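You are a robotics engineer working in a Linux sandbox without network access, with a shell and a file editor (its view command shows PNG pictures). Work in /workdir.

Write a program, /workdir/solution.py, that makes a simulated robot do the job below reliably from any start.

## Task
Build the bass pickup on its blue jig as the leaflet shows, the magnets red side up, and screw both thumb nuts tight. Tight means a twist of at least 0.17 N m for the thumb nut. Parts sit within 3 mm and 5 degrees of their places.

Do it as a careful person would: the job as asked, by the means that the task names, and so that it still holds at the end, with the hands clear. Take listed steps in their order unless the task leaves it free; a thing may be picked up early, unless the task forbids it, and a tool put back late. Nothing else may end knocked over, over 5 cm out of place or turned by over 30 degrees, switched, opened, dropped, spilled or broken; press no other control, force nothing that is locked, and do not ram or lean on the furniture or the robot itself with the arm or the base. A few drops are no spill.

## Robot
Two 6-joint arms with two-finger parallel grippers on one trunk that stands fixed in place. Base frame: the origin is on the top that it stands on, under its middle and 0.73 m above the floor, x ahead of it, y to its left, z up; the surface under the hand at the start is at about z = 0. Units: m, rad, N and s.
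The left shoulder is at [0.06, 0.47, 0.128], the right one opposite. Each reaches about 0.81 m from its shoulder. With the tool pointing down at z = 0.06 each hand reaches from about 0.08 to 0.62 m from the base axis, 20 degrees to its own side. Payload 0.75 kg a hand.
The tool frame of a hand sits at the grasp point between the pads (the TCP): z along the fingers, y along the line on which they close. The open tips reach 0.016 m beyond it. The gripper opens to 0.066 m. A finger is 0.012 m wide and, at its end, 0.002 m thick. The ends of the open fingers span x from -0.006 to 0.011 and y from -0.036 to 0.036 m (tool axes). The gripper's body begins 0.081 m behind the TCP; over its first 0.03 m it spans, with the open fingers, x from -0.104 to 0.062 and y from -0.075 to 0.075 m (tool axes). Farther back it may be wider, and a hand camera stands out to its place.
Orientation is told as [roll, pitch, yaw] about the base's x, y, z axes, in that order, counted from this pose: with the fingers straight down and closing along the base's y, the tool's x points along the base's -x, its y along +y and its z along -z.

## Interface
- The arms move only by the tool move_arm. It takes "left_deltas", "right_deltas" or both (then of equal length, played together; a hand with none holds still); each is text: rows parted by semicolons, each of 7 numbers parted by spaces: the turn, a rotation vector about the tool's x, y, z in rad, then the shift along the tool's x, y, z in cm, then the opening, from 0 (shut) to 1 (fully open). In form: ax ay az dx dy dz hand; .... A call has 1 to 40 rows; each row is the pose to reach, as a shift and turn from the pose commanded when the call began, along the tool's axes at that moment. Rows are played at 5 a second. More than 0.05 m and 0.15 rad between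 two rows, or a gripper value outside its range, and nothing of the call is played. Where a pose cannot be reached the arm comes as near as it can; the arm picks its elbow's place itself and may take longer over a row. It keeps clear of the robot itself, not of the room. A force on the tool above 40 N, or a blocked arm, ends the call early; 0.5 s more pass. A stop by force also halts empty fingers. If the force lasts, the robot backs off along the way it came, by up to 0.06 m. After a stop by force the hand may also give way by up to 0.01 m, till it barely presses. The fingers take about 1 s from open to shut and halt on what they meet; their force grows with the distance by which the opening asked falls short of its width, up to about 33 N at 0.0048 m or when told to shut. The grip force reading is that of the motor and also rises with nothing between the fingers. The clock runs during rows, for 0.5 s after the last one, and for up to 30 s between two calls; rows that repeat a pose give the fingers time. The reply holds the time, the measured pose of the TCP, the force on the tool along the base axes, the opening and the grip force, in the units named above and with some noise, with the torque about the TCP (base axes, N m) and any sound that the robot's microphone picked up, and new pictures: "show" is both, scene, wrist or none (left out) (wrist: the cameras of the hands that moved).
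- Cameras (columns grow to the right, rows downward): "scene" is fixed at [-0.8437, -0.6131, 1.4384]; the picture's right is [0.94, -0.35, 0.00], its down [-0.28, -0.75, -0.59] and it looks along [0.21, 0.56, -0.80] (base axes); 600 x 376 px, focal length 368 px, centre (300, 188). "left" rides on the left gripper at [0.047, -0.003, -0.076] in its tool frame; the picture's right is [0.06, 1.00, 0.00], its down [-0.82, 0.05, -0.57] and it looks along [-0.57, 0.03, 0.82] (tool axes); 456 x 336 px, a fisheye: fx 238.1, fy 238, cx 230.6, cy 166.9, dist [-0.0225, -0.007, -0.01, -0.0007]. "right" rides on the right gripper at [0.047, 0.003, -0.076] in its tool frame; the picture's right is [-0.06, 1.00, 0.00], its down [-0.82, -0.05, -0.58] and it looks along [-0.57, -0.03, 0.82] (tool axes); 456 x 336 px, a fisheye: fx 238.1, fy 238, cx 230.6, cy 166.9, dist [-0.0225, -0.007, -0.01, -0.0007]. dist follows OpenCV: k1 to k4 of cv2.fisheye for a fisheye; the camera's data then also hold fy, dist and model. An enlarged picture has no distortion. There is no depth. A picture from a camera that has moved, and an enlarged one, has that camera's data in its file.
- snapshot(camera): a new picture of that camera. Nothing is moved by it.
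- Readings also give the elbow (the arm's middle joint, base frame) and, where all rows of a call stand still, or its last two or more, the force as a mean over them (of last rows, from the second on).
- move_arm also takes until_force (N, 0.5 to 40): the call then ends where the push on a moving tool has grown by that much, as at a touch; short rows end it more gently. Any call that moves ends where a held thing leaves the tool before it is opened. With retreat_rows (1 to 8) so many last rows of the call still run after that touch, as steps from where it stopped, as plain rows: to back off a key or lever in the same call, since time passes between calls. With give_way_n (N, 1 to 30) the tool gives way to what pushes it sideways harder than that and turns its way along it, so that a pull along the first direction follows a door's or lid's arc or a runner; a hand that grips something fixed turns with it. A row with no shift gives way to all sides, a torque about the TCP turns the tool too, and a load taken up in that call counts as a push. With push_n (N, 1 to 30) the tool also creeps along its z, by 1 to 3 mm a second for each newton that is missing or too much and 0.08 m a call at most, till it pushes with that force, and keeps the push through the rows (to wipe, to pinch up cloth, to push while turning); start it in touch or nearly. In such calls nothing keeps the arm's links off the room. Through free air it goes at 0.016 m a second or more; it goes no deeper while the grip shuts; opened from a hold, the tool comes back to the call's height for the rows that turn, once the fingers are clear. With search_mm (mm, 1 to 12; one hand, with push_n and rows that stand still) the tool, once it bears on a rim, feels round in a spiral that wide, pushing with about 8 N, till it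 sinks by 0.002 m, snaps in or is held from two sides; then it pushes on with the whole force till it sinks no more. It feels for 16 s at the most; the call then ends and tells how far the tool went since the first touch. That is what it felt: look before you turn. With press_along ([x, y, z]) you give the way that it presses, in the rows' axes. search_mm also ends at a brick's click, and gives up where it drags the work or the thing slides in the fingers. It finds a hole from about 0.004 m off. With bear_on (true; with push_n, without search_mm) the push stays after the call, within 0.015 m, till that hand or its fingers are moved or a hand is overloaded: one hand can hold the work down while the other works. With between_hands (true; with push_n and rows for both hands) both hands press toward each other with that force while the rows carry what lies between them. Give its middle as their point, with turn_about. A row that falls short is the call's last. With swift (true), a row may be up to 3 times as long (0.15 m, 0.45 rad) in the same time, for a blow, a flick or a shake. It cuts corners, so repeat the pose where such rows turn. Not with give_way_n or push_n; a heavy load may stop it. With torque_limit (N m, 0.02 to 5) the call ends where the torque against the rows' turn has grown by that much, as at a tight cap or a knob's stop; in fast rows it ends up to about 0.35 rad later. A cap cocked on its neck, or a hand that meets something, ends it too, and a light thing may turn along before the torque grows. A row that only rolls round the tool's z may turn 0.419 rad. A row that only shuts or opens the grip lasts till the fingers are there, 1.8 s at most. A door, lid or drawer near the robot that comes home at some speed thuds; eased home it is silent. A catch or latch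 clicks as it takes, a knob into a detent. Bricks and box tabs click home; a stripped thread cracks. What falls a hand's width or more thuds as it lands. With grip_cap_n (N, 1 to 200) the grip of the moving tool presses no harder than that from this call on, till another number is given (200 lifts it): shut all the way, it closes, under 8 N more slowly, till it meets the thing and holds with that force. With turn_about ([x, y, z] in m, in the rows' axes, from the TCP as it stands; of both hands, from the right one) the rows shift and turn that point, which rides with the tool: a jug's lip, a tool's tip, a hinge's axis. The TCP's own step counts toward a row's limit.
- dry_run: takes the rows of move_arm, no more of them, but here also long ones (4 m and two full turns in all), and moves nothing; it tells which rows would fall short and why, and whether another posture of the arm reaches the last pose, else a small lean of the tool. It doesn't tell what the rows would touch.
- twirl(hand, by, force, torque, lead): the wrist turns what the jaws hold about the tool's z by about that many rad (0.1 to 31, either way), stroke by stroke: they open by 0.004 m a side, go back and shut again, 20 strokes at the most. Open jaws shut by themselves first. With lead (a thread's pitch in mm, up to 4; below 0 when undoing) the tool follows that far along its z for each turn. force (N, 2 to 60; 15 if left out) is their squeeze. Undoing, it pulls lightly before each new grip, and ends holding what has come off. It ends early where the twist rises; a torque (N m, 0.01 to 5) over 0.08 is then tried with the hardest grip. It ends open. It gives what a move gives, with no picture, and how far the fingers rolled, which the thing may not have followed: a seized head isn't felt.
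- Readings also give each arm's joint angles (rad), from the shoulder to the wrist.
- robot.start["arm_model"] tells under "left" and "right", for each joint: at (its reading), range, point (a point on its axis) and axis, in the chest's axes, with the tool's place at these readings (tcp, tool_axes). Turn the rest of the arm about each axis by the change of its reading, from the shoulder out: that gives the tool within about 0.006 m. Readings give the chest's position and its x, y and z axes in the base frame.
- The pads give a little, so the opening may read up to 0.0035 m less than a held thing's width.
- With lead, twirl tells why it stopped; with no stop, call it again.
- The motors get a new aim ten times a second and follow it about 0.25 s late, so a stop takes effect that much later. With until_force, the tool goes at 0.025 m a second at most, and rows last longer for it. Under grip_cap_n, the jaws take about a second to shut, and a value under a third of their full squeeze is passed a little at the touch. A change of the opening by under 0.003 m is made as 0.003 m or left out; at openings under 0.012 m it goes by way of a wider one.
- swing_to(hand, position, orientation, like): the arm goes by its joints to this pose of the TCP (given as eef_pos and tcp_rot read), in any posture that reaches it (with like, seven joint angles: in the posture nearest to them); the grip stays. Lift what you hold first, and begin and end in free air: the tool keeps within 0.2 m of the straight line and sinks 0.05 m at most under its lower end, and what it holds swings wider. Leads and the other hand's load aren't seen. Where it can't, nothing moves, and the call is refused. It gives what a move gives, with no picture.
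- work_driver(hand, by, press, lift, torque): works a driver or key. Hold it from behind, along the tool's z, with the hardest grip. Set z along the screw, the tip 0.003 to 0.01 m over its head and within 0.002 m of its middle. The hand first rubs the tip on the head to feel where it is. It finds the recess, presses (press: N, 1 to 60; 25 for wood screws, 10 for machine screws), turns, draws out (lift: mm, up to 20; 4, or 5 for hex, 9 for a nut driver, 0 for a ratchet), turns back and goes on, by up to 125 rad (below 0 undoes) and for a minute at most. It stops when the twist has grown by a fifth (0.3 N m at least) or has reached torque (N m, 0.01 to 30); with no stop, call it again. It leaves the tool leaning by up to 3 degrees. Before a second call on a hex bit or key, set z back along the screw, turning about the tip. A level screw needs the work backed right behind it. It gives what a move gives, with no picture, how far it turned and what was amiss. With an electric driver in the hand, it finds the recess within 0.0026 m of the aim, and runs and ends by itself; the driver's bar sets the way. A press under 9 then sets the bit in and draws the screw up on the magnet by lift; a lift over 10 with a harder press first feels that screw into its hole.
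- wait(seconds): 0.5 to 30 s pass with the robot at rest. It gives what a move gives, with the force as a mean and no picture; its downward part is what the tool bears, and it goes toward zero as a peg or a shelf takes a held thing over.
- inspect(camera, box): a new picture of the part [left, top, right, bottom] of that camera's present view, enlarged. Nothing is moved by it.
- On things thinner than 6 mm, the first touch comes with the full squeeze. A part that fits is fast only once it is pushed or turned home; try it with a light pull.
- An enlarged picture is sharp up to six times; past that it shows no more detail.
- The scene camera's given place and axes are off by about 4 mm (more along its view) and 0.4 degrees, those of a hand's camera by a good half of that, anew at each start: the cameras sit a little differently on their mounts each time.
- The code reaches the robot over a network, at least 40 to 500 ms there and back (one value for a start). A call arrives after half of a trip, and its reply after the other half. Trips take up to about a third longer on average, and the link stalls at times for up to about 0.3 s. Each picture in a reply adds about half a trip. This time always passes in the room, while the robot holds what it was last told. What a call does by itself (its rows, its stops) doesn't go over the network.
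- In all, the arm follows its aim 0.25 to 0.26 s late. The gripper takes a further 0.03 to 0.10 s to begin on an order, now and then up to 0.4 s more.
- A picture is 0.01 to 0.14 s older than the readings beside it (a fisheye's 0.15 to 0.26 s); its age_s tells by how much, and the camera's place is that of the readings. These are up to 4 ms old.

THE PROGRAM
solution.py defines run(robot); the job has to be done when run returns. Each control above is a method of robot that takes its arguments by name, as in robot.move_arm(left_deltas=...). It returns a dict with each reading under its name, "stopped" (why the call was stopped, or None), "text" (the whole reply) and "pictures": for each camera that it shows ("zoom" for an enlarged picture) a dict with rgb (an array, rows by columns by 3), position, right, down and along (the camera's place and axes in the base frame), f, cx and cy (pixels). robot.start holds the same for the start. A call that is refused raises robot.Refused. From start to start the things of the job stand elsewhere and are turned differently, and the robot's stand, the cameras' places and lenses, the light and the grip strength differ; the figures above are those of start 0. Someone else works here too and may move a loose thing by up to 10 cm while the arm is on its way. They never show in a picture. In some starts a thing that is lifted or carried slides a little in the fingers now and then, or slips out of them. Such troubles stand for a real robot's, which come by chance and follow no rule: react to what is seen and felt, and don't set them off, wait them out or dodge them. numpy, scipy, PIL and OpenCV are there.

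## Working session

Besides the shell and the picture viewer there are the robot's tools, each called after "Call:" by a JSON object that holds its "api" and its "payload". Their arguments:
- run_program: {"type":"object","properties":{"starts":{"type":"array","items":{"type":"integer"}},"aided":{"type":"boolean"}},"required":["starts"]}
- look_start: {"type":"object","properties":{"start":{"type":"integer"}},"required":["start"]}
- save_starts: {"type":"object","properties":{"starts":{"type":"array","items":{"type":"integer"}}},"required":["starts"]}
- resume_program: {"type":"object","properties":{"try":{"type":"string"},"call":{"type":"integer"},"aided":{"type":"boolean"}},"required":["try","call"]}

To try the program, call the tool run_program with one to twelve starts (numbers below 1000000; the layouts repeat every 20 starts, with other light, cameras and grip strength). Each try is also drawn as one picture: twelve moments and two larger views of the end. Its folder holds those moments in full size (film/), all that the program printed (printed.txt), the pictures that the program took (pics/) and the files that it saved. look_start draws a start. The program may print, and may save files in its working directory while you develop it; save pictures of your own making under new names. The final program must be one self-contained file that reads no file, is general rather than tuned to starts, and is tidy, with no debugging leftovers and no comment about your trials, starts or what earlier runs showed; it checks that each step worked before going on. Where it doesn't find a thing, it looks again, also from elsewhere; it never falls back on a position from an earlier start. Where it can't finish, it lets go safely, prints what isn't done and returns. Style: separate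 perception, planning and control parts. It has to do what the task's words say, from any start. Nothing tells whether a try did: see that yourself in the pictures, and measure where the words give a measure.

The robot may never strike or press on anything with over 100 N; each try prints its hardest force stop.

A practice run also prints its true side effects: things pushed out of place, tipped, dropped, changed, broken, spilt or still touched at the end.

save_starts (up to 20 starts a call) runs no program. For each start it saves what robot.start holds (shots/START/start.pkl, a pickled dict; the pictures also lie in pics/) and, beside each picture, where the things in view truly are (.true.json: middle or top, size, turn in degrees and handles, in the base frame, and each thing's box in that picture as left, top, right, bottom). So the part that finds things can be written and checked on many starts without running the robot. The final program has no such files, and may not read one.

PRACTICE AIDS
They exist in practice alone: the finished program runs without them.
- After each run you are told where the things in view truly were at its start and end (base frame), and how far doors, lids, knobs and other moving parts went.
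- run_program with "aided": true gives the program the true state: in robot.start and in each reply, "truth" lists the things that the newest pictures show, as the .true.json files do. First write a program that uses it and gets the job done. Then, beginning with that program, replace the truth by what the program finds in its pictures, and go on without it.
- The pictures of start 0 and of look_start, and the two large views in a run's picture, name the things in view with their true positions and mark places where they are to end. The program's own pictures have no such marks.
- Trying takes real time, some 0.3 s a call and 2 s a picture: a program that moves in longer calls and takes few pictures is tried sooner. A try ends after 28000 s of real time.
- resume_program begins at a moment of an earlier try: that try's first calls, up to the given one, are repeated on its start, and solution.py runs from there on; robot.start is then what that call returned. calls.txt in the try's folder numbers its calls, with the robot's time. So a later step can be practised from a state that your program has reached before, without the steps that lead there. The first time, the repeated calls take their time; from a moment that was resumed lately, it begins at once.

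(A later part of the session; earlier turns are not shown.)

```bash
cd /workdir/dev; for s in 21 24; do echo "#### $s"; python3 sm.py 023_start$s | cut -c1-420; done
```

```text
#### 21
 {stock pole piece 4 ((0.70 469 -306 25))} {stock pole piece 4 ((0.63 306 -165 25))} {stock pole piece 4 ((0.63 384 105 25))} {stock pole piece 4 ((0.70 277 -247 25))} {stock pole piece 4 ((0.68 400 -279 25) (0.41 402 -271 25))} {stock pole piece 4 ((0.42 166 -175 13))} {stock pole piece 4 ()} {stock pole piece 4 ((0.49 167 -236 18) (0.45 152 -241 13) (0.45 152 -242 13))} {stock pole piece 4 ()} {stock pole piece 20 
220 516s baseplate#0 L c0.07 L0/0: see0.95(0.3 -0.1 0.2) s0 s1 G49.3 h.91(-0.4 -1.6 11.1 4.7) k.96 h.91 k.95 s3 in24.0/1.1 in14.2/1.1 in13.1/1.1 FELT(-0.7 0.7 -12.1) in0.9/1.1 h.92 k.77 {sits 0.30 [3.1 1.2] -0.90} k.85 =0.92(-0.1 -0.2 0.1)
243 558s frame#1 L c0.01 L0/0: see0.94(-0.7 0.1 -0.4) s0 s0 G49.0 h.92 k.98 h.93 k.99 s4 in22.1/0.1 in11.3/0.1 in5.9/0.1 FELT(-0.2 -0.2 -6.3) in-0.4/0.1 h.95 k.86 {sits 1.89 [-0.3 -0.4] -0.07} k.84 =0.94(1.7 0.6 -0.2)
267 600s magnet#2 L c0.32 L0/0: see0.91(0.1 0.4 -1.8) s1 s0 G6.7 h.89(-0.4 1.6 4.7 -8.7) k.79 h.90 k.73 s1 in5.8/6.3 h.91 k.73 {sits 0.20 [5.9 5.3] -1.12} k.77 =0.63(-0.2 0.1 8.4) k.80 =0.94(-0.3 0.1 0.6)
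289 637s magnet#3 L c0.33 L0/0: see0.91(-0.1 0.6 -1.8) s0 s5 G6.7 h.81 k.77(-0.3 -0.2 -2.1) h.86 k.69 s2 in4.9/5.9 h.82 k.75 {sits 0.55 [5.4 5.4] -0.07} k.91 =0.80(0.1 0.3 2.1) k.91 =0.57(-0.0 0.1 4.8) k.69 =0.00(0.0 0.0 0.0) k.79 =0.00(-0.2 -0.4 0.1) k.77 =0.68(-0.0 -0.5 2.6) k.81 =0.32(-0.1 -0.4 9.7) {NO PLAN (([319.8 15.3 49.2] 0.09))} {stock bar magnet 4 ((0.78 320 15 48))} {stock bar magnet 20 ((0.21 236 280 16)
#### 24
 {stock pole piece 4 ((0.54 263 -254 25))} {stock pole piece 4 ((0.49 184 -179 25) (0.36 203 -156 25))} {stock pole piece 4 ((0.51 236 -153 25))} {stock pole piece 4 ((0.47 482 -82 25))} {stock pole piece 4 ((0.48 433 -76 25))} {stock pole piece 4 ((0.57 449 222 25))} {stock pole piece 4 ((0.54 477 -278 25))} {stock pole piece 4 ()} {stock pole piece 4 ()} {stock pole piece 4 ()} {stock pole piece 20 ((0.58 394 272 1
272 672s baseplate#0 L c0.06 L0/0: see0.90(-1.4 0.4 -0.6) s0 s1 G49.3 STOP<row 6 (left hand): the held thing left the tool ()> {LOST 0.00} {stock baseplate 4 ((0.47 267 188 40) (0.39 312 142 35) (0.39 363 142 36) (0.38 313 143 36))} {stock baseplate 4 ((0.38 266 188 40) (0.36 312 144 36))} {stock baseplate 4 ((0.44 362 142 35) (0.41 267 111 43) (0.37 319 188 35))} {stock baseplate 4 ()} {stock baseplate 4 ((0.60 269 
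325 798s baseplate#0 L c0.11 L0/0: see0.60(6.3 -0.7 -5.7)
328 809s baseplate#0 L c2.76 L5/0: see0.61(0.0 -0.3 -0.7) s0 s0 G0.0
336 826s baseplate#0 L c3.31 L6/0: see0.68(-5.4 -12.3 -3.7) {NO PLAN (([280.2 176.3 25.6] 6.57))} {stock baseplate 4 ((0.86 279 189 21) (0.34 333 188 17))} {NO PLAN (([279.3 189.2 21.2] 0.00))} {stock baseplate 4 ((0.86 279 190 21) (0.36 334 187 13))} {NO PLAN (([279.4 189.5 20.9] 0.00))} {stock baseplate 4 ((0.86 279 189 22))} {stock baseplate 20 ((0.63 371 -198 13) (0.78 279 189 20) (0.34 394 -22 28))} {stock basep
```

```bash
cd /workdir/runs; head -60 023_start24/dev.txt | cut -c1-230 | grep -v landmark; echo; head -60 023_start21/dev.txt | cut -c1-230 | grep -v landmark | head -34
```

```text
[3 5s]  spot spacer frame (0.65 0.39 0.38 0.36) 0.70 [317.7 251.6 31.5]
[19 38s]  spot jig (0.68 0.42 0.31 0.25) 0.76 [318.5 32.3 40.4]
[29 63s]  spot wooden holder (0.81 0.65 0.56 0.46) 0.90 [364.5 -182.4 25.8]
[48 114s] calibrated ((spacer frame [317.7 238.9 27.8]) (jig [322.1 33.6 40.0]) (wooden holder [368.2 -179.4 20.0])) ([-7.4 -0.6 -1.4 31.3 -22.5 -21.4 -0.7 1.2 0.2 -2.4 0.4 -2.8 227.8 218.6 94.6] [-3.0 3.8 -1.7 -7.2 1.0 -63.1 -2.7
[92 183s]  stock spacer frame 20 ((0.69 318 239 24) (0.48 318 220 24) (0.40 318 277 24) (0.39 318 201 24))
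[92 183s]  stock pickup cover 20 ((0.73 430 33 20) (0.46 430 52 20) (0.41 430 14 20) (0.34 430 71 20))
[92 183s]  stock baseplate 20 ((0.86 233 239 20) (0.78 320 237 13) (0.60 233 252 21) (0.51 320 206 13))
[92 183s]  stock wound coil 20 ((0.76 170 -119 19) (0.75 170 -119 19) (0.75 306 -92 24) (0.53 153 -109 14) (0.50 287 -100 24))
[92 183s]  stock bar magnet 20 ((0.90 391 203 23) (0.89 391 274 24) (0.57 255 226 16) (0.46 342 214 17) (0.45 341 229 18))
[92 183s]  stock thumb nut 20 ((0.70 247 -9 25) (0.69 145 2 13) (0.38 252 7 25) (0.35 152 9 11) (0.18 250 0 31))
[92 183s]  stock pole piece 20 ((0.65 207 -271 25) (0.57 262 -254 25) (0.56 184 -178 25) (0.55 236 -153 25) (0.51 481 -81 25) (0.50 431 -77 25) (0.45 447 222 25) (0.43 476 -279 25) (0.40 188 -190 25) (0.36 455 84 18) (0.35 272 -18
[103 237s]  stock pole piece 4 ((0.54 263 -254 25))
[112 259s]  stock pole piece 4 ((0.49 184 -179 25) (0.36 203 -156 25))
[121 281s]  stock pole piece 4 ((0.51 236 -153 25))
[130 304s]  stock pole piece 4 ((0.47 482 -82 25))
[139 326s]  stock pole piece 4 ((0.48 433 -76 25))
[149 350s]  stock pole piece 4 ((0.57 449 222 25))
[159 374s]  stock pole piece 4 ((0.54 477 -278 25))
[169 397s]  stock pole piece 4 ()
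[179 420s]  stock pole piece 4 ()
[190 444s]  stock pole piece 4 ()
[190 444s]  stock pole piece 20 ((0.58 394 272 10) (0.51 257 238 17) (0.46 248 311 17) (0.45 334 240 17) (0.45 334 228 11) (0.43 334 268 17) (0.42 335 280 17) (0.41 394 263 10) (0.38 334 289 17))
[200 478s]  stock pole piece 4 ((0.39 394 288 12))
[209 503s]  stock pole piece 4 ((0.44 248 256 19) (0.44 248 242 17))
[218 527s]  stock pole piece 4 ((0.53 255 304 18) (0.39 224 312 17))
[227 551s]  stock pole piece 4 ((0.45 334 221 17) (0.42 334 231 17) (0.40 334 242 17))
[236 575s]  stock pole piece 4 ((0.46 334 242 17) (0.44 334 238 17) (0.40 333 209 19))
[245 600s]  stock pole piece 4 ((0.42 334 259 17) (0.39 334 261 12) (0.37 335 252 11))
[254 624s]  stock pole piece 4 ((0.43 334 287 17) (0.39 334 262 19))
[263 648s]  stock pole piece 4 ((0.52 394 264 12) (0.53 394 274 11))
[272 672s]  stock pole piece 4 ((0.48 342 277 17) (0.47 342 286 17))
[272 672s] === STATE 0 real 1274
[272 672s] MOVE baseplate 0 [233.3 239.2 20.5] (left seat cost 0.06 lean 0.00 0.00 open 64.00 drop 2.60 [322.1 30.1 53.9])
[274 679s]   sight baseplate 0.90 118 [-1.4 0.4 -0.6 0.4 2.0 0.6]
[275 681s]    settle 0 True [-1.1 0.1 1.8 5.5 -0.1 -4.2]
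[277 684s]    settle 1 True [0.7 -0.5 0.4 -0.7 -0.5 -0.9]
[278 686s]   gripped 49.30 32.60 [0.9 -1.2 0.1 2.8 3.5 -0.7]
[280 690s]    STOP row 6 (left hand): the held thing left the tool ()
[280 690s]   LOST 0.00
[289 709s]  stock baseplate 4 ((0.47 267 188 40) (0.39 312 142 35) (0.39 363 142 36) (0.38 313 143 36))
[298 732s]  stock baseplate 4 ((0.38 266 188 40) (0.36 312 144 36))
[307 754s]  stock baseplate 4 ((0.44 362 142 35) (0.41 267 111 43) (0.37 319 188 35))

[3 5s]  spot spacer frame (0.71 0.43 0.38 0.34) 0.75 [313.6 244.1 27.9]
[19 36s]  spot jig (0.85 0.42 0.31 0.20) 0.94 [322.5 35.2 41.2]
[29 59s]  spot wooden holder (0.88 0.72 0.55 0.44) 0.96 [358.3 -174.1 20.5]
[48 111s] calibrated ((spacer frame [315.9 239.5 27.9]) (jig [320.8 34.7 40.0]) (wooden holder [368.4 -177.5 21.2])) ([2.8 4.6 -6.3 -3.1 -0.8 -15.5 -0.8 -1.2 1.0 2.7 5.8 -2.1 230.2 47.6 -74.4] [11.7 5.4 -11.8 -27.5 -5.8 33.0 0.0 -
[92 177s]  stock spacer frame 20 ((0.90 316 239 24) (0.59 316 258 24) (0.59 316 220 24) (0.48 316 278 24))
[92 177s]  stock pickup cover 20 ((0.72 443 -18 20) (0.46 448 0 20) (0.45 438 -36 20) (0.33 453 18 20))
[92 177s]  stock baseplate 20 ((0.91 231 239 21) (0.69 351 -197 13) (0.43 318 189 13) (0.34 318 206 13))
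[92 177s]  stock wound coil 20 ((0.80 275 -170 26) (0.78 173 -109 23) (0.78 173 -109 23) (0.55 275 -151 27) (0.40 164 -197 9))
[92 177s]  stock bar magnet 20 ((0.99 389 274 22) (0.98 389 204 22) (0.65 340 200 17) (0.60 340 213 17) (0.53 253 225 16))
[92 177s]  stock thumb nut 20 ((0.79 120 47 13) (0.79 136 -20 13) (0.42 158 -249 14) (0.39 382 104 25) (0.38 162 -246 10))
[92 177s]  stock pole piece 20 ((0.75 160 -163 13) (0.70 423 107 25) (0.62 469 -306 28) (0.61 306 -165 25) (0.60 385 104 25) (0.58 276 -245 25) (0.52 399 -280 25) (0.48 175 -153 25) (0.47 314 317 25) (0.47 166 -246 24) (0.45 475 -
[102 229s]  stock pole piece 4 ((0.70 469 -306 25))
[111 251s]  stock pole piece 4 ((0.63 306 -165 25))
[121 274s]  stock pole piece 4 ((0.63 384 105 25))
[131 298s]  stock pole piece 4 ((0.70 277 -247 25))
[140 319s]  stock pole piece 4 ((0.68 400 -279 25) (0.41 402 -271 25))
[150 342s]  stock pole piece 4 ((0.42 166 -175 13))
[160 365s]  stock pole piece 4 ()
[171 389s]  stock pole piece 4 ((0.49 167 -236 18) (0.45 152 -241 13) (0.45 152 -242 13))
[180 410s]  stock pole piece 4 ()
[180 410s]  stock pole piece 20 ((0.56 390 195 10) (0.54 388 112 10) (0.49 277 -131 12) (0.45 371 -262 11))
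[190 443s]  stock pole piece 4 ((0.53 392 208 17) (0.48 392 195 17))
[201 469s]  stock pole piece 4 ()
[210 492s]  stock pole piece 4 ()
[220 516s]  stock pole piece 4 ((0.42 245 312 17) (0.37 233 312 17))
[220 516s] === STATE 0 real 1025
[220 516s] MOVE baseplate 0 [230.7 239.3 21.2] (left seat cost 0.07 lean 0.00 0.00 open 64.00 drop 2.80 [320.8 31.1 53.9])
[222 524s]   sight baseplate 0.95 116 [0.3 -0.1 0.2 0.6 0.8 -0.7]
[223 525s]    settle 0 True [-0.2 -1.1 1.6 -3.8 -1.2 2.8]
[225 528s]    settle 1 True [0.0 -0.1 -0.6 4.5 0.4 -1.8]
[226 530s]   gripped 49.30 32.70 [0.5 0.3 -0.7 -2.5 -2.8 -1.5]
[229 534s]   held baseplate 0.91 108 [-0.4 -0.1 -1.6 11.1 4.7 -0.7]
[229 534s]   stack jig 0.96 78 [1.2 -0.1 -1.5 -0.7 -0.7 -2.7]
[231 536s]   held baseplate 0.91 107 [-0.6 -0.0 -0.1 1.5 -4.0 -0.6]
```

```bash
cd /workdir/dev; for s in 28 26; do echo "#### $s"; python3 sm.py 023_start$s | grep -E "magnet#" | cut -c1-520 | head -8; done; echo "#### 29";  python3 sm.py 023_start29 | tail -12 | cut -c1-700
```

```text
#### 28
205 477s magnet#2 L c0.32 L0/0: see0.92(0.4 1.2 -0.6) s0 s0 G6.7 h.89 k.77 h.88 k.74 s1 in4.6/5.3 h.84 k.71 {sits 0.18 [4.9 4.4] -0.98} k.75 =0.53(0.0 -0.1 6.7) k.81 =0.00(0.0 0.0 0.0) k.75 =0.54(-0.0 -0.1 6.6) k.79 =0.00(-0.0 0.3 0.2) k.78 =0.66(-0.0 -0.1 1.0)
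233 535s magnet#2 L c2.82 L0/0: see0.97(0.0 0.1 -1.2) s1 s0 G6.7 h.91 k.80 h.87 k.69 s2 in8.0/4.8 in7.7/4.8 FELT(-4.6 5.1 0.5) in8.3/4.8 h.90 k.76 h.90 k.70 s2 in7.9/5.0 in7.5/5.0 FELT(-3.4 -2.0 0.5) in8.3/5.0 h.91 k.75 h.91 k.70 s3 in7.7/4.9 in7.6/4.9 FELT(0.6 8.2 0.7) in8.5/4.9 h.83 k.80 h.91 k.71 s2 in7.8/4.8 in7.5/4.8 FELT(-0.5 0.9 0.1) in8.2/4.8 h.87(-0.1 -0.0 30.3 78.3) k.76 h.91(0.2 0.5 -6.6 -68.0) k.69 s2 in7.5/5.1 in7.2/5.1 FELT(-3.1 4.8 0.7) in8.8/5.1 h.89 k.78 h.89 k.67 s0 in7.9/5.6 in7.6/5.6 FELT(-1.7 8
315 750s magnet#2 L c3.09 L0/0: see0.94(1.0 0.8 -0.5) s0 s0 G6.7 h.88(-0.9 0.5 7.8 43.2) k.78 h.86 k.65 s2 in7.6/4.9 in6.7/4.9 FELT(-0.1 3.3 -0.8) in6.2/4.9 h.92(0.8 1.6 -1.7 25.1) k.74 {sits 0.55 [8.1 7.8] -0.52} k.72 =0.95(-0.2 0.4 7.6) k.76 =0.93(-0.4 0.1 7.7) k.67 =0.91(0.2 0.4 7.5) k.78 =0.94(-0.2 0.3 6.8) k.75 =0.96(-0.2 0.3 7.5)
345 820s magnet#2 L c3.30 L1/0: see0.93(-0.7 -0.1 -2.0) s1 s1 G6.7 h.90(-0.1 -0.4 5.4 44.7) k.79 h.87 k.66 s3 in6.8/3.9 in6.5/3.9 FELT(-2.0 2.6 -0.2) in6.9/3.9 h.87(0.7 1.6 -13.6 12.5) k.73 h.91 k.69 s2 in7.9/5.2 in7.8/5.2 FELT(-0.5 2.5 -0.1) in8.1/5.2 h.83 k.75 h.94 k.70 s1 in8.2/5.4 in7.8/5.4 FELT(1.0 2.4 0.1) in8.3/5.4 h.86 k.72 h.87 k.68 s2 in8.5/5.6 in7.8/5.6 FELT(-2.9 5.1 -0.2) in7.8/5.6 h.86 k.74 h.90 k.69 s0 in8.0/5.8 FELT(-0.2 1.7 -0.3) in8.0/5.8 h.86 k.75 h.88 k.68 s2 in7.6/5.4 in7.2/5.4 FELT(-5.3 6.9 0.3
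432 1037s magnet#2 L c3.12 L1/0: see0.88(0.1 -0.6 -1.9) s0 s1 G6.7 h.91 k.76 h.92 k.71 s1 in7.6/4.8 in7.0/4.8 FELT(0.3 0.9 0.0) in7.7/4.8 h.83 k.75 h.90 k.70 s1 in8.0/4.8 in7.7/4.8 FELT(-6.5 5.2 0.6) in8.4/4.8 h.89 k.79 h.91 k.72 s4 in7.3/5.2 FELT(-5.7 8.1 0.8) in8.0/5.2 h.91 k.79 h.90 k.72 s3 in7.7/5.5 in7.4/5.5 FELT(-5.8 6.3 0.7) in8.8/5.5 h.91 k.78 h.86 k.73 s0 in8.3/5.7 in8.1/5.7 FELT(-2.7 3.0 0.3) in8.6/5.7 h.89 k.76 h.89 k.69 s4 in7.7/5.8 in7.6/5.8 FELT(1.3 0.1 -0.1) in8.7/5.8 h.85(-0.1 -0.4 11.7 73.0) k.71 h
516 1249s magnet#2 L c4.77 L0/0: see0.84(0.4 0.5 -1.0) s0 s1 G6.7 h.90 k.78 h.89 k.64 s0 in7.4/5.4 in6.2/5.4 h.88 k.73 {sits 0.45 [7.2 7.6] 0.67} k.62 =0.93(-0.3 -0.4 8.1) k.67 =0.86(-0.5 0.1 6.3) k.64 =0.96(-0.1 -0.3 8.2) k.71 =0.83(-0.3 -0.4 6.4) k.72 =0.96(-0.6 -0.3 7.3)
545 1311s magnet#2 L c3.32 L2/0: see0.85(-0.5 0.1 -2.6) s0 s1 G6.7 h.91 k.79 h.91 k.76 s0 in7.7/5.3 in7.5/5.3 FELT(-1.7 3.2 0.2) in8.3/5.3 h.89 k.78 h.89 k.71 s3 in7.2/5.0 in6.7/5.0 FELT(-3.1 2.9 0.6) in7.4/5.0 h.89 k.76 h.90 k.70 s1 in8.2/6.1 in8.0/6.1 FELT(-2.1 2.8 0.1) in8.8/6.1 h.90 k.75 h.90 k.68 s0 in7.8/6.1 FELT(-5.3 7.1 0.6) in8.4/6.1 h.91 k.79 h.91 k.71 s4 in7.5/5.9 in7.3/5.9 h.92 k.75 {sits 0.27 [8.0 7.0] -2.09} k.74 =0.89(-0.0 -0.6 8.3) k.68 =0.78(-0.1 -0.1 6.2) k.72 =0.52(-0.1 -0.1 8.4) k.71 =0.86(-0.2 
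609 1471s magnet#2 L c3.41 L1/0: see0.98(-1.2 0.3 -2.5) s1 s2 G6.7 h.93 k.86 h.85 k.76 s2 in6.6/4.0 in5.9/4.0 FELT(1.4 -1.3 0.1) in6.3/4.0 h.91 k.80 h.90 k.79 s1 in6.8/4.7 in6.5/4.7 FELT(-3.9 4.8 0.7) in7.5/4.7 h.83 k.80 h.89 k.77 s1 in6.7/4.7 in6.4/4.7 FELT(-1.8 2.6 0.1) in7.1/4.7 h.86 k.80 h.87 k.76 s1 in6.6/4.9 in6.4/4.9 FELT(-1.1 2.0 0.0) in6.8/4.9 h.87 k.81 h.87 k.80 s0 in7.2/5.0 in6.4/5.0 h.87 k.83 {sits 0.98 [6.5 6.3] -0.57} k.69 =0.62(0.0 -0.1 10.1) k.75 =0.93(0.8 0.5 7.7) k.69 =0.58(0.0 0.4 11.7) k.73 =0.5
#### 26
170 362s magnet#2 L c0.32 L0/0: see0.90(0.2 -0.6 -0.3) s1 s2 G6.8 h.92 k.68 h.95 k.69 s5 in3.9/4.5 h.95 k.64 {sits 0.45 [4.2 4.1] -0.05} k.67 =0.00(-0.2 -0.5 0.0) k.72 =0.32(-0.0 -0.2 1.6) k.67 =0.00(-0.2 -0.4 0.0) k.69 =0.49(0.1 -0.1 7.7) k.67 =0.33(-0.1 0.3 1.1) {stock bar magnet 4 ((0.45 319 65 51))} {stock bar magnet 4 ()}
222 463s magnet#2 L c0.42 L0/0: see0.89(0.2 -0.5 -0.1) s1 s0 G6.8 h.91 k.75 h.93 k.67 s3 in7.1/4.8 in7.0/4.8 FELT(-0.2 7.2 0.4) in7.5/4.8 h.93 k.74 h.89 k.69 s3 in7.2/4.7 in6.8/4.7 FELT(-2.8 3.2 0.1) in7.3/4.7 h.95 k.68 h.91 k.64 s7!(-0.7 -0.3 0.2) in7.3/4.8 in6.2/4.8 h.95 k.71 {sits 0.79 [7.4 6.9] -0.89} k.69 =0.68(-0.1 -0.1 8.5) k.72 =0.89(0.4 -0.1 6.3) k.62 =0.47(-0.1 0.1 3.4) k.63 =0.60(-0.1 0.0 9.5) k.59 =0.97(0.2 -0.4 6.8)
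276 571s magnet#2 L c1.30 L1/0: see0.90(-0.9 0.5 -1.1) s0 s1 G6.8 h.94 k.72 h.94 k.70 s2 in7.3/4.2 in6.9/4.2 FELT(-4.5 4.1 0.5) in7.5/4.2 h.95 k.69 h.91 k.66 s1 in7.2/4.2 in7.0/4.2 FELT(2.3 8.5 0.4) in7.4/4.2 h.96 k.72 h.93 k.66 s4 in7.0/4.3 in6.4/4.3 FELT(4.3 8.5 0.5) in7.3/4.3 h.93 k.72 h.92 k.71 s1 in7.3/4.8 in7.0/4.8 FELT(2.5 8.1 0.5) in7.7/4.8 h.91 k.71 h.92 k.65 s1 in7.3/5.0 in7.2/5.0 FELT(0.8 2.4 -0.1) in7.2/5.0 h.94 k.69 h.91 k.65 s0 in7.0/4.5 in6.9/4.5 FELT(-4.3 2.6 0.5) in7.3/4.5 h.91 k.70 h.90 k.67 s2 in
357 763s magnet#2 L c0.59 L0/0: see0.94(0.0 -0.2 -2.9) s2 s5!(-0.3 -0.9 -0.0) G6.8 h.87 k.73 h.95 k.67 s2 in7.4/5.3 in7.1/5.3 FELT(0.5 2.7 0.0) in7.0/5.3 h.95 k.71 h.93 k.70 s3 in7.5/4.9 in7.0/4.9 FELT(-8.3 -3.3 0.6) in7.8/4.9 h.93 k.72 h.91 k.68 s2 in7.0/5.3 in6.9/5.3 FELT(0.5 3.2 0.0) in7.0/5.3 h.94 k.68 h.92 k.64 s7!(-0.3 1.1 -0.2) in6.8/5.4 h.95 k.70 {sits 0.43 [7.2 7.4] 0.51} k.69 =0.95(0.5 -0.0 8.0) k.66 =0.80(0.3 0.4 6.6) k.68 =0.91(0.6 0.1 6.4) k.67 =0.93(0.4 0.1 7.9) k.65 =0.90(0.3 0.7 5.9)
425 905s magnet#2 L c1.03 L2/0: see0.96(0.8 0.3 -2.5) s0 s1 G6.8 h.94 k.75 h.93 k.67 s1 in7.1/5.6 in6.8/5.6 h.95 k.70 {sits 0.95 [6.7 6.8] 0.07} k.60 =0.59(0.2 0.5 0.9) k.70 =0.83(0.6 0.3 7.7) k.67 =0.57(0.0 0.1 9.0) k.60 =0.48(0.2 0.0 8.3) k.66 =0.96(0.8 0.9 6.7)
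453 953s magnet#2 L c1.65 L1/0: see0.91(0.3 0.3 -0.7) s1 s2 G6.8 h.86 k.77 h.90 k.67 s4 in7.0/5.2 in6.8/5.2 FELT(2.9 7.9 0.4) in7.5/5.2 h.93 k.72 h.93 k.66 s2 in7.0/5.3 in6.8/5.3 FELT(2.8 8.0 0.4) in7.3/5.3 h.94 k.73 h.94 k.67 s5 in7.2/5.2 in6.9/5.2 FELT(-2.0 2.3 0.0) in6.9/5.2 h.94 k.71 h.92 k.67 s2 in7.3/5.1 in6.6/5.1 h.95 k.71 {sits 0.68 [7.1 6.7] -0.86} k.70 =0.57(-0.1 -0.1 9.1) k.71 =0.94(0.7 0.3 7.8) k.67 =0.86(0.6 0.5 5.4) k.64 =0.41(0.2 0.1 7.7) k.61 =0.96(0.4 0.6 7.2)
519 1084s magnet#2 L c1.14 L2/0: see0.95(0.1 -0.4 -2.3) s1 s2 G6.8 h.94 k.75 h.91 k.69 s2 in7.2/4.9 in6.8/4.9 FELT(-1.9 0.6 -0.1) in7.1/4.9 h.95 k.70 h.94 k.69 s2 in7.1/5.4 in7.2/5.4 FELT(3.6 8.8 0.3) in7.4/5.4 h.93 k.75 h.90 k.69 s1 in6.8/5.2 in7.0/5.2 FELT(3.8 6.7 0.4) in7.2/5.2 h.89 k.71 h.90 k.68 s0 in6.7/5.0 in6.5/5.0 h.95 k.71 {sits 1.53 [6.8 6.7] -0.20} k.69 =0.50(0.1 -0.0 8.9) k.63 =0.82(0.5 0.3 8.4) k.62 =0.49(-0.2 0.2 10.5) k.64 =0.52(0.1 -0.1 8.5) k.57 =0.78(-0.2 0.4 8.9)
574 1198s magnet#2 L c0.87 L2/0: see0.95(-0.6 -0.8 -2.9) s1 s1 G6.8 h.93 k.64 h.93 k.67 s6 in6.7/4.0 in6.1/4.0 FELT(1.1 8.5 0.4) in7.0/4.0 h.97 k.67 h.90 k.70 s1 in6.8/4.0 in6.6/4.0 FELT(-4.7 6.3 0.3) in6.9/4.0 h.96 k.64 h.93 k.68 s4 in7.0/4.6 in6.6/4.6 FELT(-4.4 6.6 0.5) in7.2/4.6 h.97 k.64 h.94 k.67 s1 in7.0/4.5 in6.8/4.5 FELT(-2.3 2.0 -0.3) in6.8/4.5 h.95 k.65 h.91 k.69 s0 in7.2/5.0 in7.0/5.0 FELT(2.9 8.3 0.3) in7.2/5.0 h.97 k.68 h.89 k.71 s3 in7.7/5.4 in7.4/5.4 FELT(-3.0 2.7 -0.2) in7.5/5.4 h.93 k.68 h.93 k.69 
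#### 29
408 902s coil#5 R c1.92 L0/0: see0.93(-0.0 -1.1 -0.2) s0 s3 G20.9 h.90 k.82 h.90 k.80 s3 h.92 k.00 in2.8/3.3 k.87 =0.58(-0.1 -0.6 0.1) k.87 =0.55(-0.2 -0.2 0.0) k.88(2.7 -0.3 -0.3) =0.58(0.0 0.1 3.2) k.88(2.7 -0.3 -0.3) =0.44(0.0 0.5 3.3) k.76 =0.95(-0.2 -0.5 -0.3) k.76 =0.96(-0.3 -0.2 -0.4)
433 938s piece#6 R c0.82 L9/9: see0.77(-0.4 1.3 0.3) s0 s1 G8.0 STOP<row 6 (right hand): the held thing left the tool ()> {LOST 0.00} {stock pole piece 4 ((0.69 254 -165 25) (0.33 339 -9 62) (0.28 325 -37 88) (0.23 325 -13 91) (0.21 275 -32 87) (0.21 264 -162 47))} {stock pole piece 4 ()} {stock pole piece 4 ((0.52 340 -9 50) (0.44 251 -175 17) (0.37 349 -77 17) (0.35 278 -167 17) (0.29 287 -184 17))} {stock pole piece 4 ((0.58 342 0 63) (0.25 338 -10 78))} {stock pole piece 4 ((0.33 229 -164 17) (0.17 230 -184 17))} {stock pole piece 4 ()} {stock pole piece 4 ((0.36 293 -176 17))}
495 1099s piece#6 R c0.92 L9/9: see0.84(-0.0 0.4 -0.3) s1 s2 G8.0 h.83(0.1 -1.1 -0.8 -266.9) k.85 h.78 k.95 s7!(-1.0 -0.4 -0.5) in21.1/7.3 in20.6/7.3 FELT(8.8 4.0 -15.2) in5.7/7.3 h.64(-0.7 0.4 -9.4 -77.6) k.74 s7!(0.8 0.5 1.0) in15.9/8.3 in15.3/8.3 FELT(4.3 -3.0 -7.3) in8.3/8.3 k.93 =0.40(0.4 -0.2 7.4) k.90 =0.45(-0.0 -0.1 -0.8) k.89(-0.8 2.2 -0.3) =0.49(0.0 -0.1 -1.2) k.91 =0.34(-0.2 0.0 3.3) k.87 =0.47(-0.1 -0.2 -1.3) {stock pole piece 4 ((0.47 317 32 54) (0.47 316 67 55) (0.45 316 49 54))} {stock pole piece 4 ()} {stock pole piece 4 ()} {stock pole piece 4 ((0.55 389 95 17) (0.40 318 5 68) (0.21 342 3 80))} {stock pole piece 4 ((0.61 389 94 17) (0.61 389 94 17))} {stock pole piece 4 ()}
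591 1331s piece#6 L c6.70 L36/54: see0.77(-1.1 0.6 1.3) s1 s0 G8.0 h.86 k.88 h.92 k.85 s2 in16.9/7.7 in7.9/7.7 k.90 =0.93(-0.0 0.1 0.3)
611 1371s piece#7 L c0.37 L9/9: see0.79(-0.1 -1.3 -2.7) s0 s1 G8.0 h.82(0.1 -0.3 24.8 -227.7) k.90 h.79 k.88 s2 in21.2/7.2 in20.7/7.2 FELT(-3.0 1.8 -0.5) in20.3/7.2 h.89(-0.5 2.4 -3.4 6.8) k.90 h.90 k.91 s0 in17.0/9.7 in9.1/9.7 k.91 =0.88(-0.3 0.3 0.7)
641 1443s piece#8 R c0.35 L9/9: see0.87(-1.2 -0.7 1.4) s1 s0 G8.4 h.75(0.6 -0.6 -6.9 -270.1) k.88(-1.1 2.4 -0.5) h.83 k.80(2.4 -0.5 -0.1) s2 in20.0/7.1 in19.6/7.1 FELT(-3.2 -2.5 -14.1) in5.4/7.1 k.70(0.5 -0.8 3.0) =0.87(-0.1 0.2 -2.4) k.95 =0.95(-0.2 0.1 0.6)
666 1504s piece#9 L c0.14 L0/0: see0.64(-1.3 -1.3 -2.6) s3 s1 G8.0 h.79 k.77 h.90 k.84 s1 in19.8/5.7 in8.6/5.7 in5.2/5.7 k.86 =0.91(0.4 -0.2 0.3)
689 1545s piece#10 R c0.35 L9/9: see0.75(-0.9 -1.7 1.6) s0 s1 G8.0 h.91 k.88 h.94 k.94 s1 in19.0/5.8 in8.0/5.8 in5.2/5.8 k.93 =0.97(0.1 -0.3 0.4)
710 1583s piece#11 R c0.24 L0/0: see0.83(0.4 -1.2 1.6) s0 s0 G8.0 h.94 k.92(-2.1 1.2 -1.6) h.89 k.82 s7!(0.6 -0.3 -3.4) in22.9/4.8 FELT(-0.9 -3.8 -17.4) in5.5/4.8 k.91 =0.95(-0.3 -0.4 0.5)
735 1635s piece#12 R SPOT c12.02 L60/0: see0.59(10.9 6.8 0.5) {stock pole piece 4 ((0.50 318 12 55) (0.33 324 40 70) (0.09 341 13 61))} {stock pole piece 4 ()} {stock pole piece 4 ()} {stock pole piece 4 ((0.66 318 1 63) (0.63 342 -24 49) (0.45 336 -25 49) (0.41 326 -25 49) (0.35 320 -17 50))} {stock pole piece 4 ((0.36 336 -9 62))} {stock pole piece 4 ()} {stock pole piece 4 ((0.38 316 -18 49) (0.34 324 -18 49))} {stock pole piece 4 ((0.37 319 -11 61) (0.40 339 -10 61))}
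805 1817s piece#12 L SPOT c1.18 L2/2: see0.49(-1.6 1.2 2.0)
809 1837s piece#12 R c0.23 L0/0: see0.76(0.8 0.7 1.1) s1 s5 G8.0 h.95 k.85 h.90 k.92 s1 in17.0/5.4 in7.9/5.4 in5.0/5.4 k.95 =0.93(-0.2 0.1 -0.1) {NO PLAN (([317.8 0.8 62.9] 90.00))} {stock pole piece 4 ((0.34 337 60 70) (0.04 318 14 69))} {stock pole piece 4 ()} {stock pole piece 4 ((0.56 339 60 61) (0.52 339 81 62) (0.45 340 107 49) (0.44 341 23 63))} {stock pole piece 4 ()} {stock pole piece 4 ()} {stock pole piece 20 ((0.20 260 -138 89) (0.20 299 -168 78) (0.19 337 196 25) (0.17 224 203 25))} {stock pole piece 20 ((0.53 346 -258 10) (0.39 287 -371 75) (0.29 223 283 17) (0.28 308 295 17))} {stock pole piece 4 ()} {stock pole piece 4 ()} {stock pole piece 4 ((0.23 392 282 17) (0.17 390 282 
```

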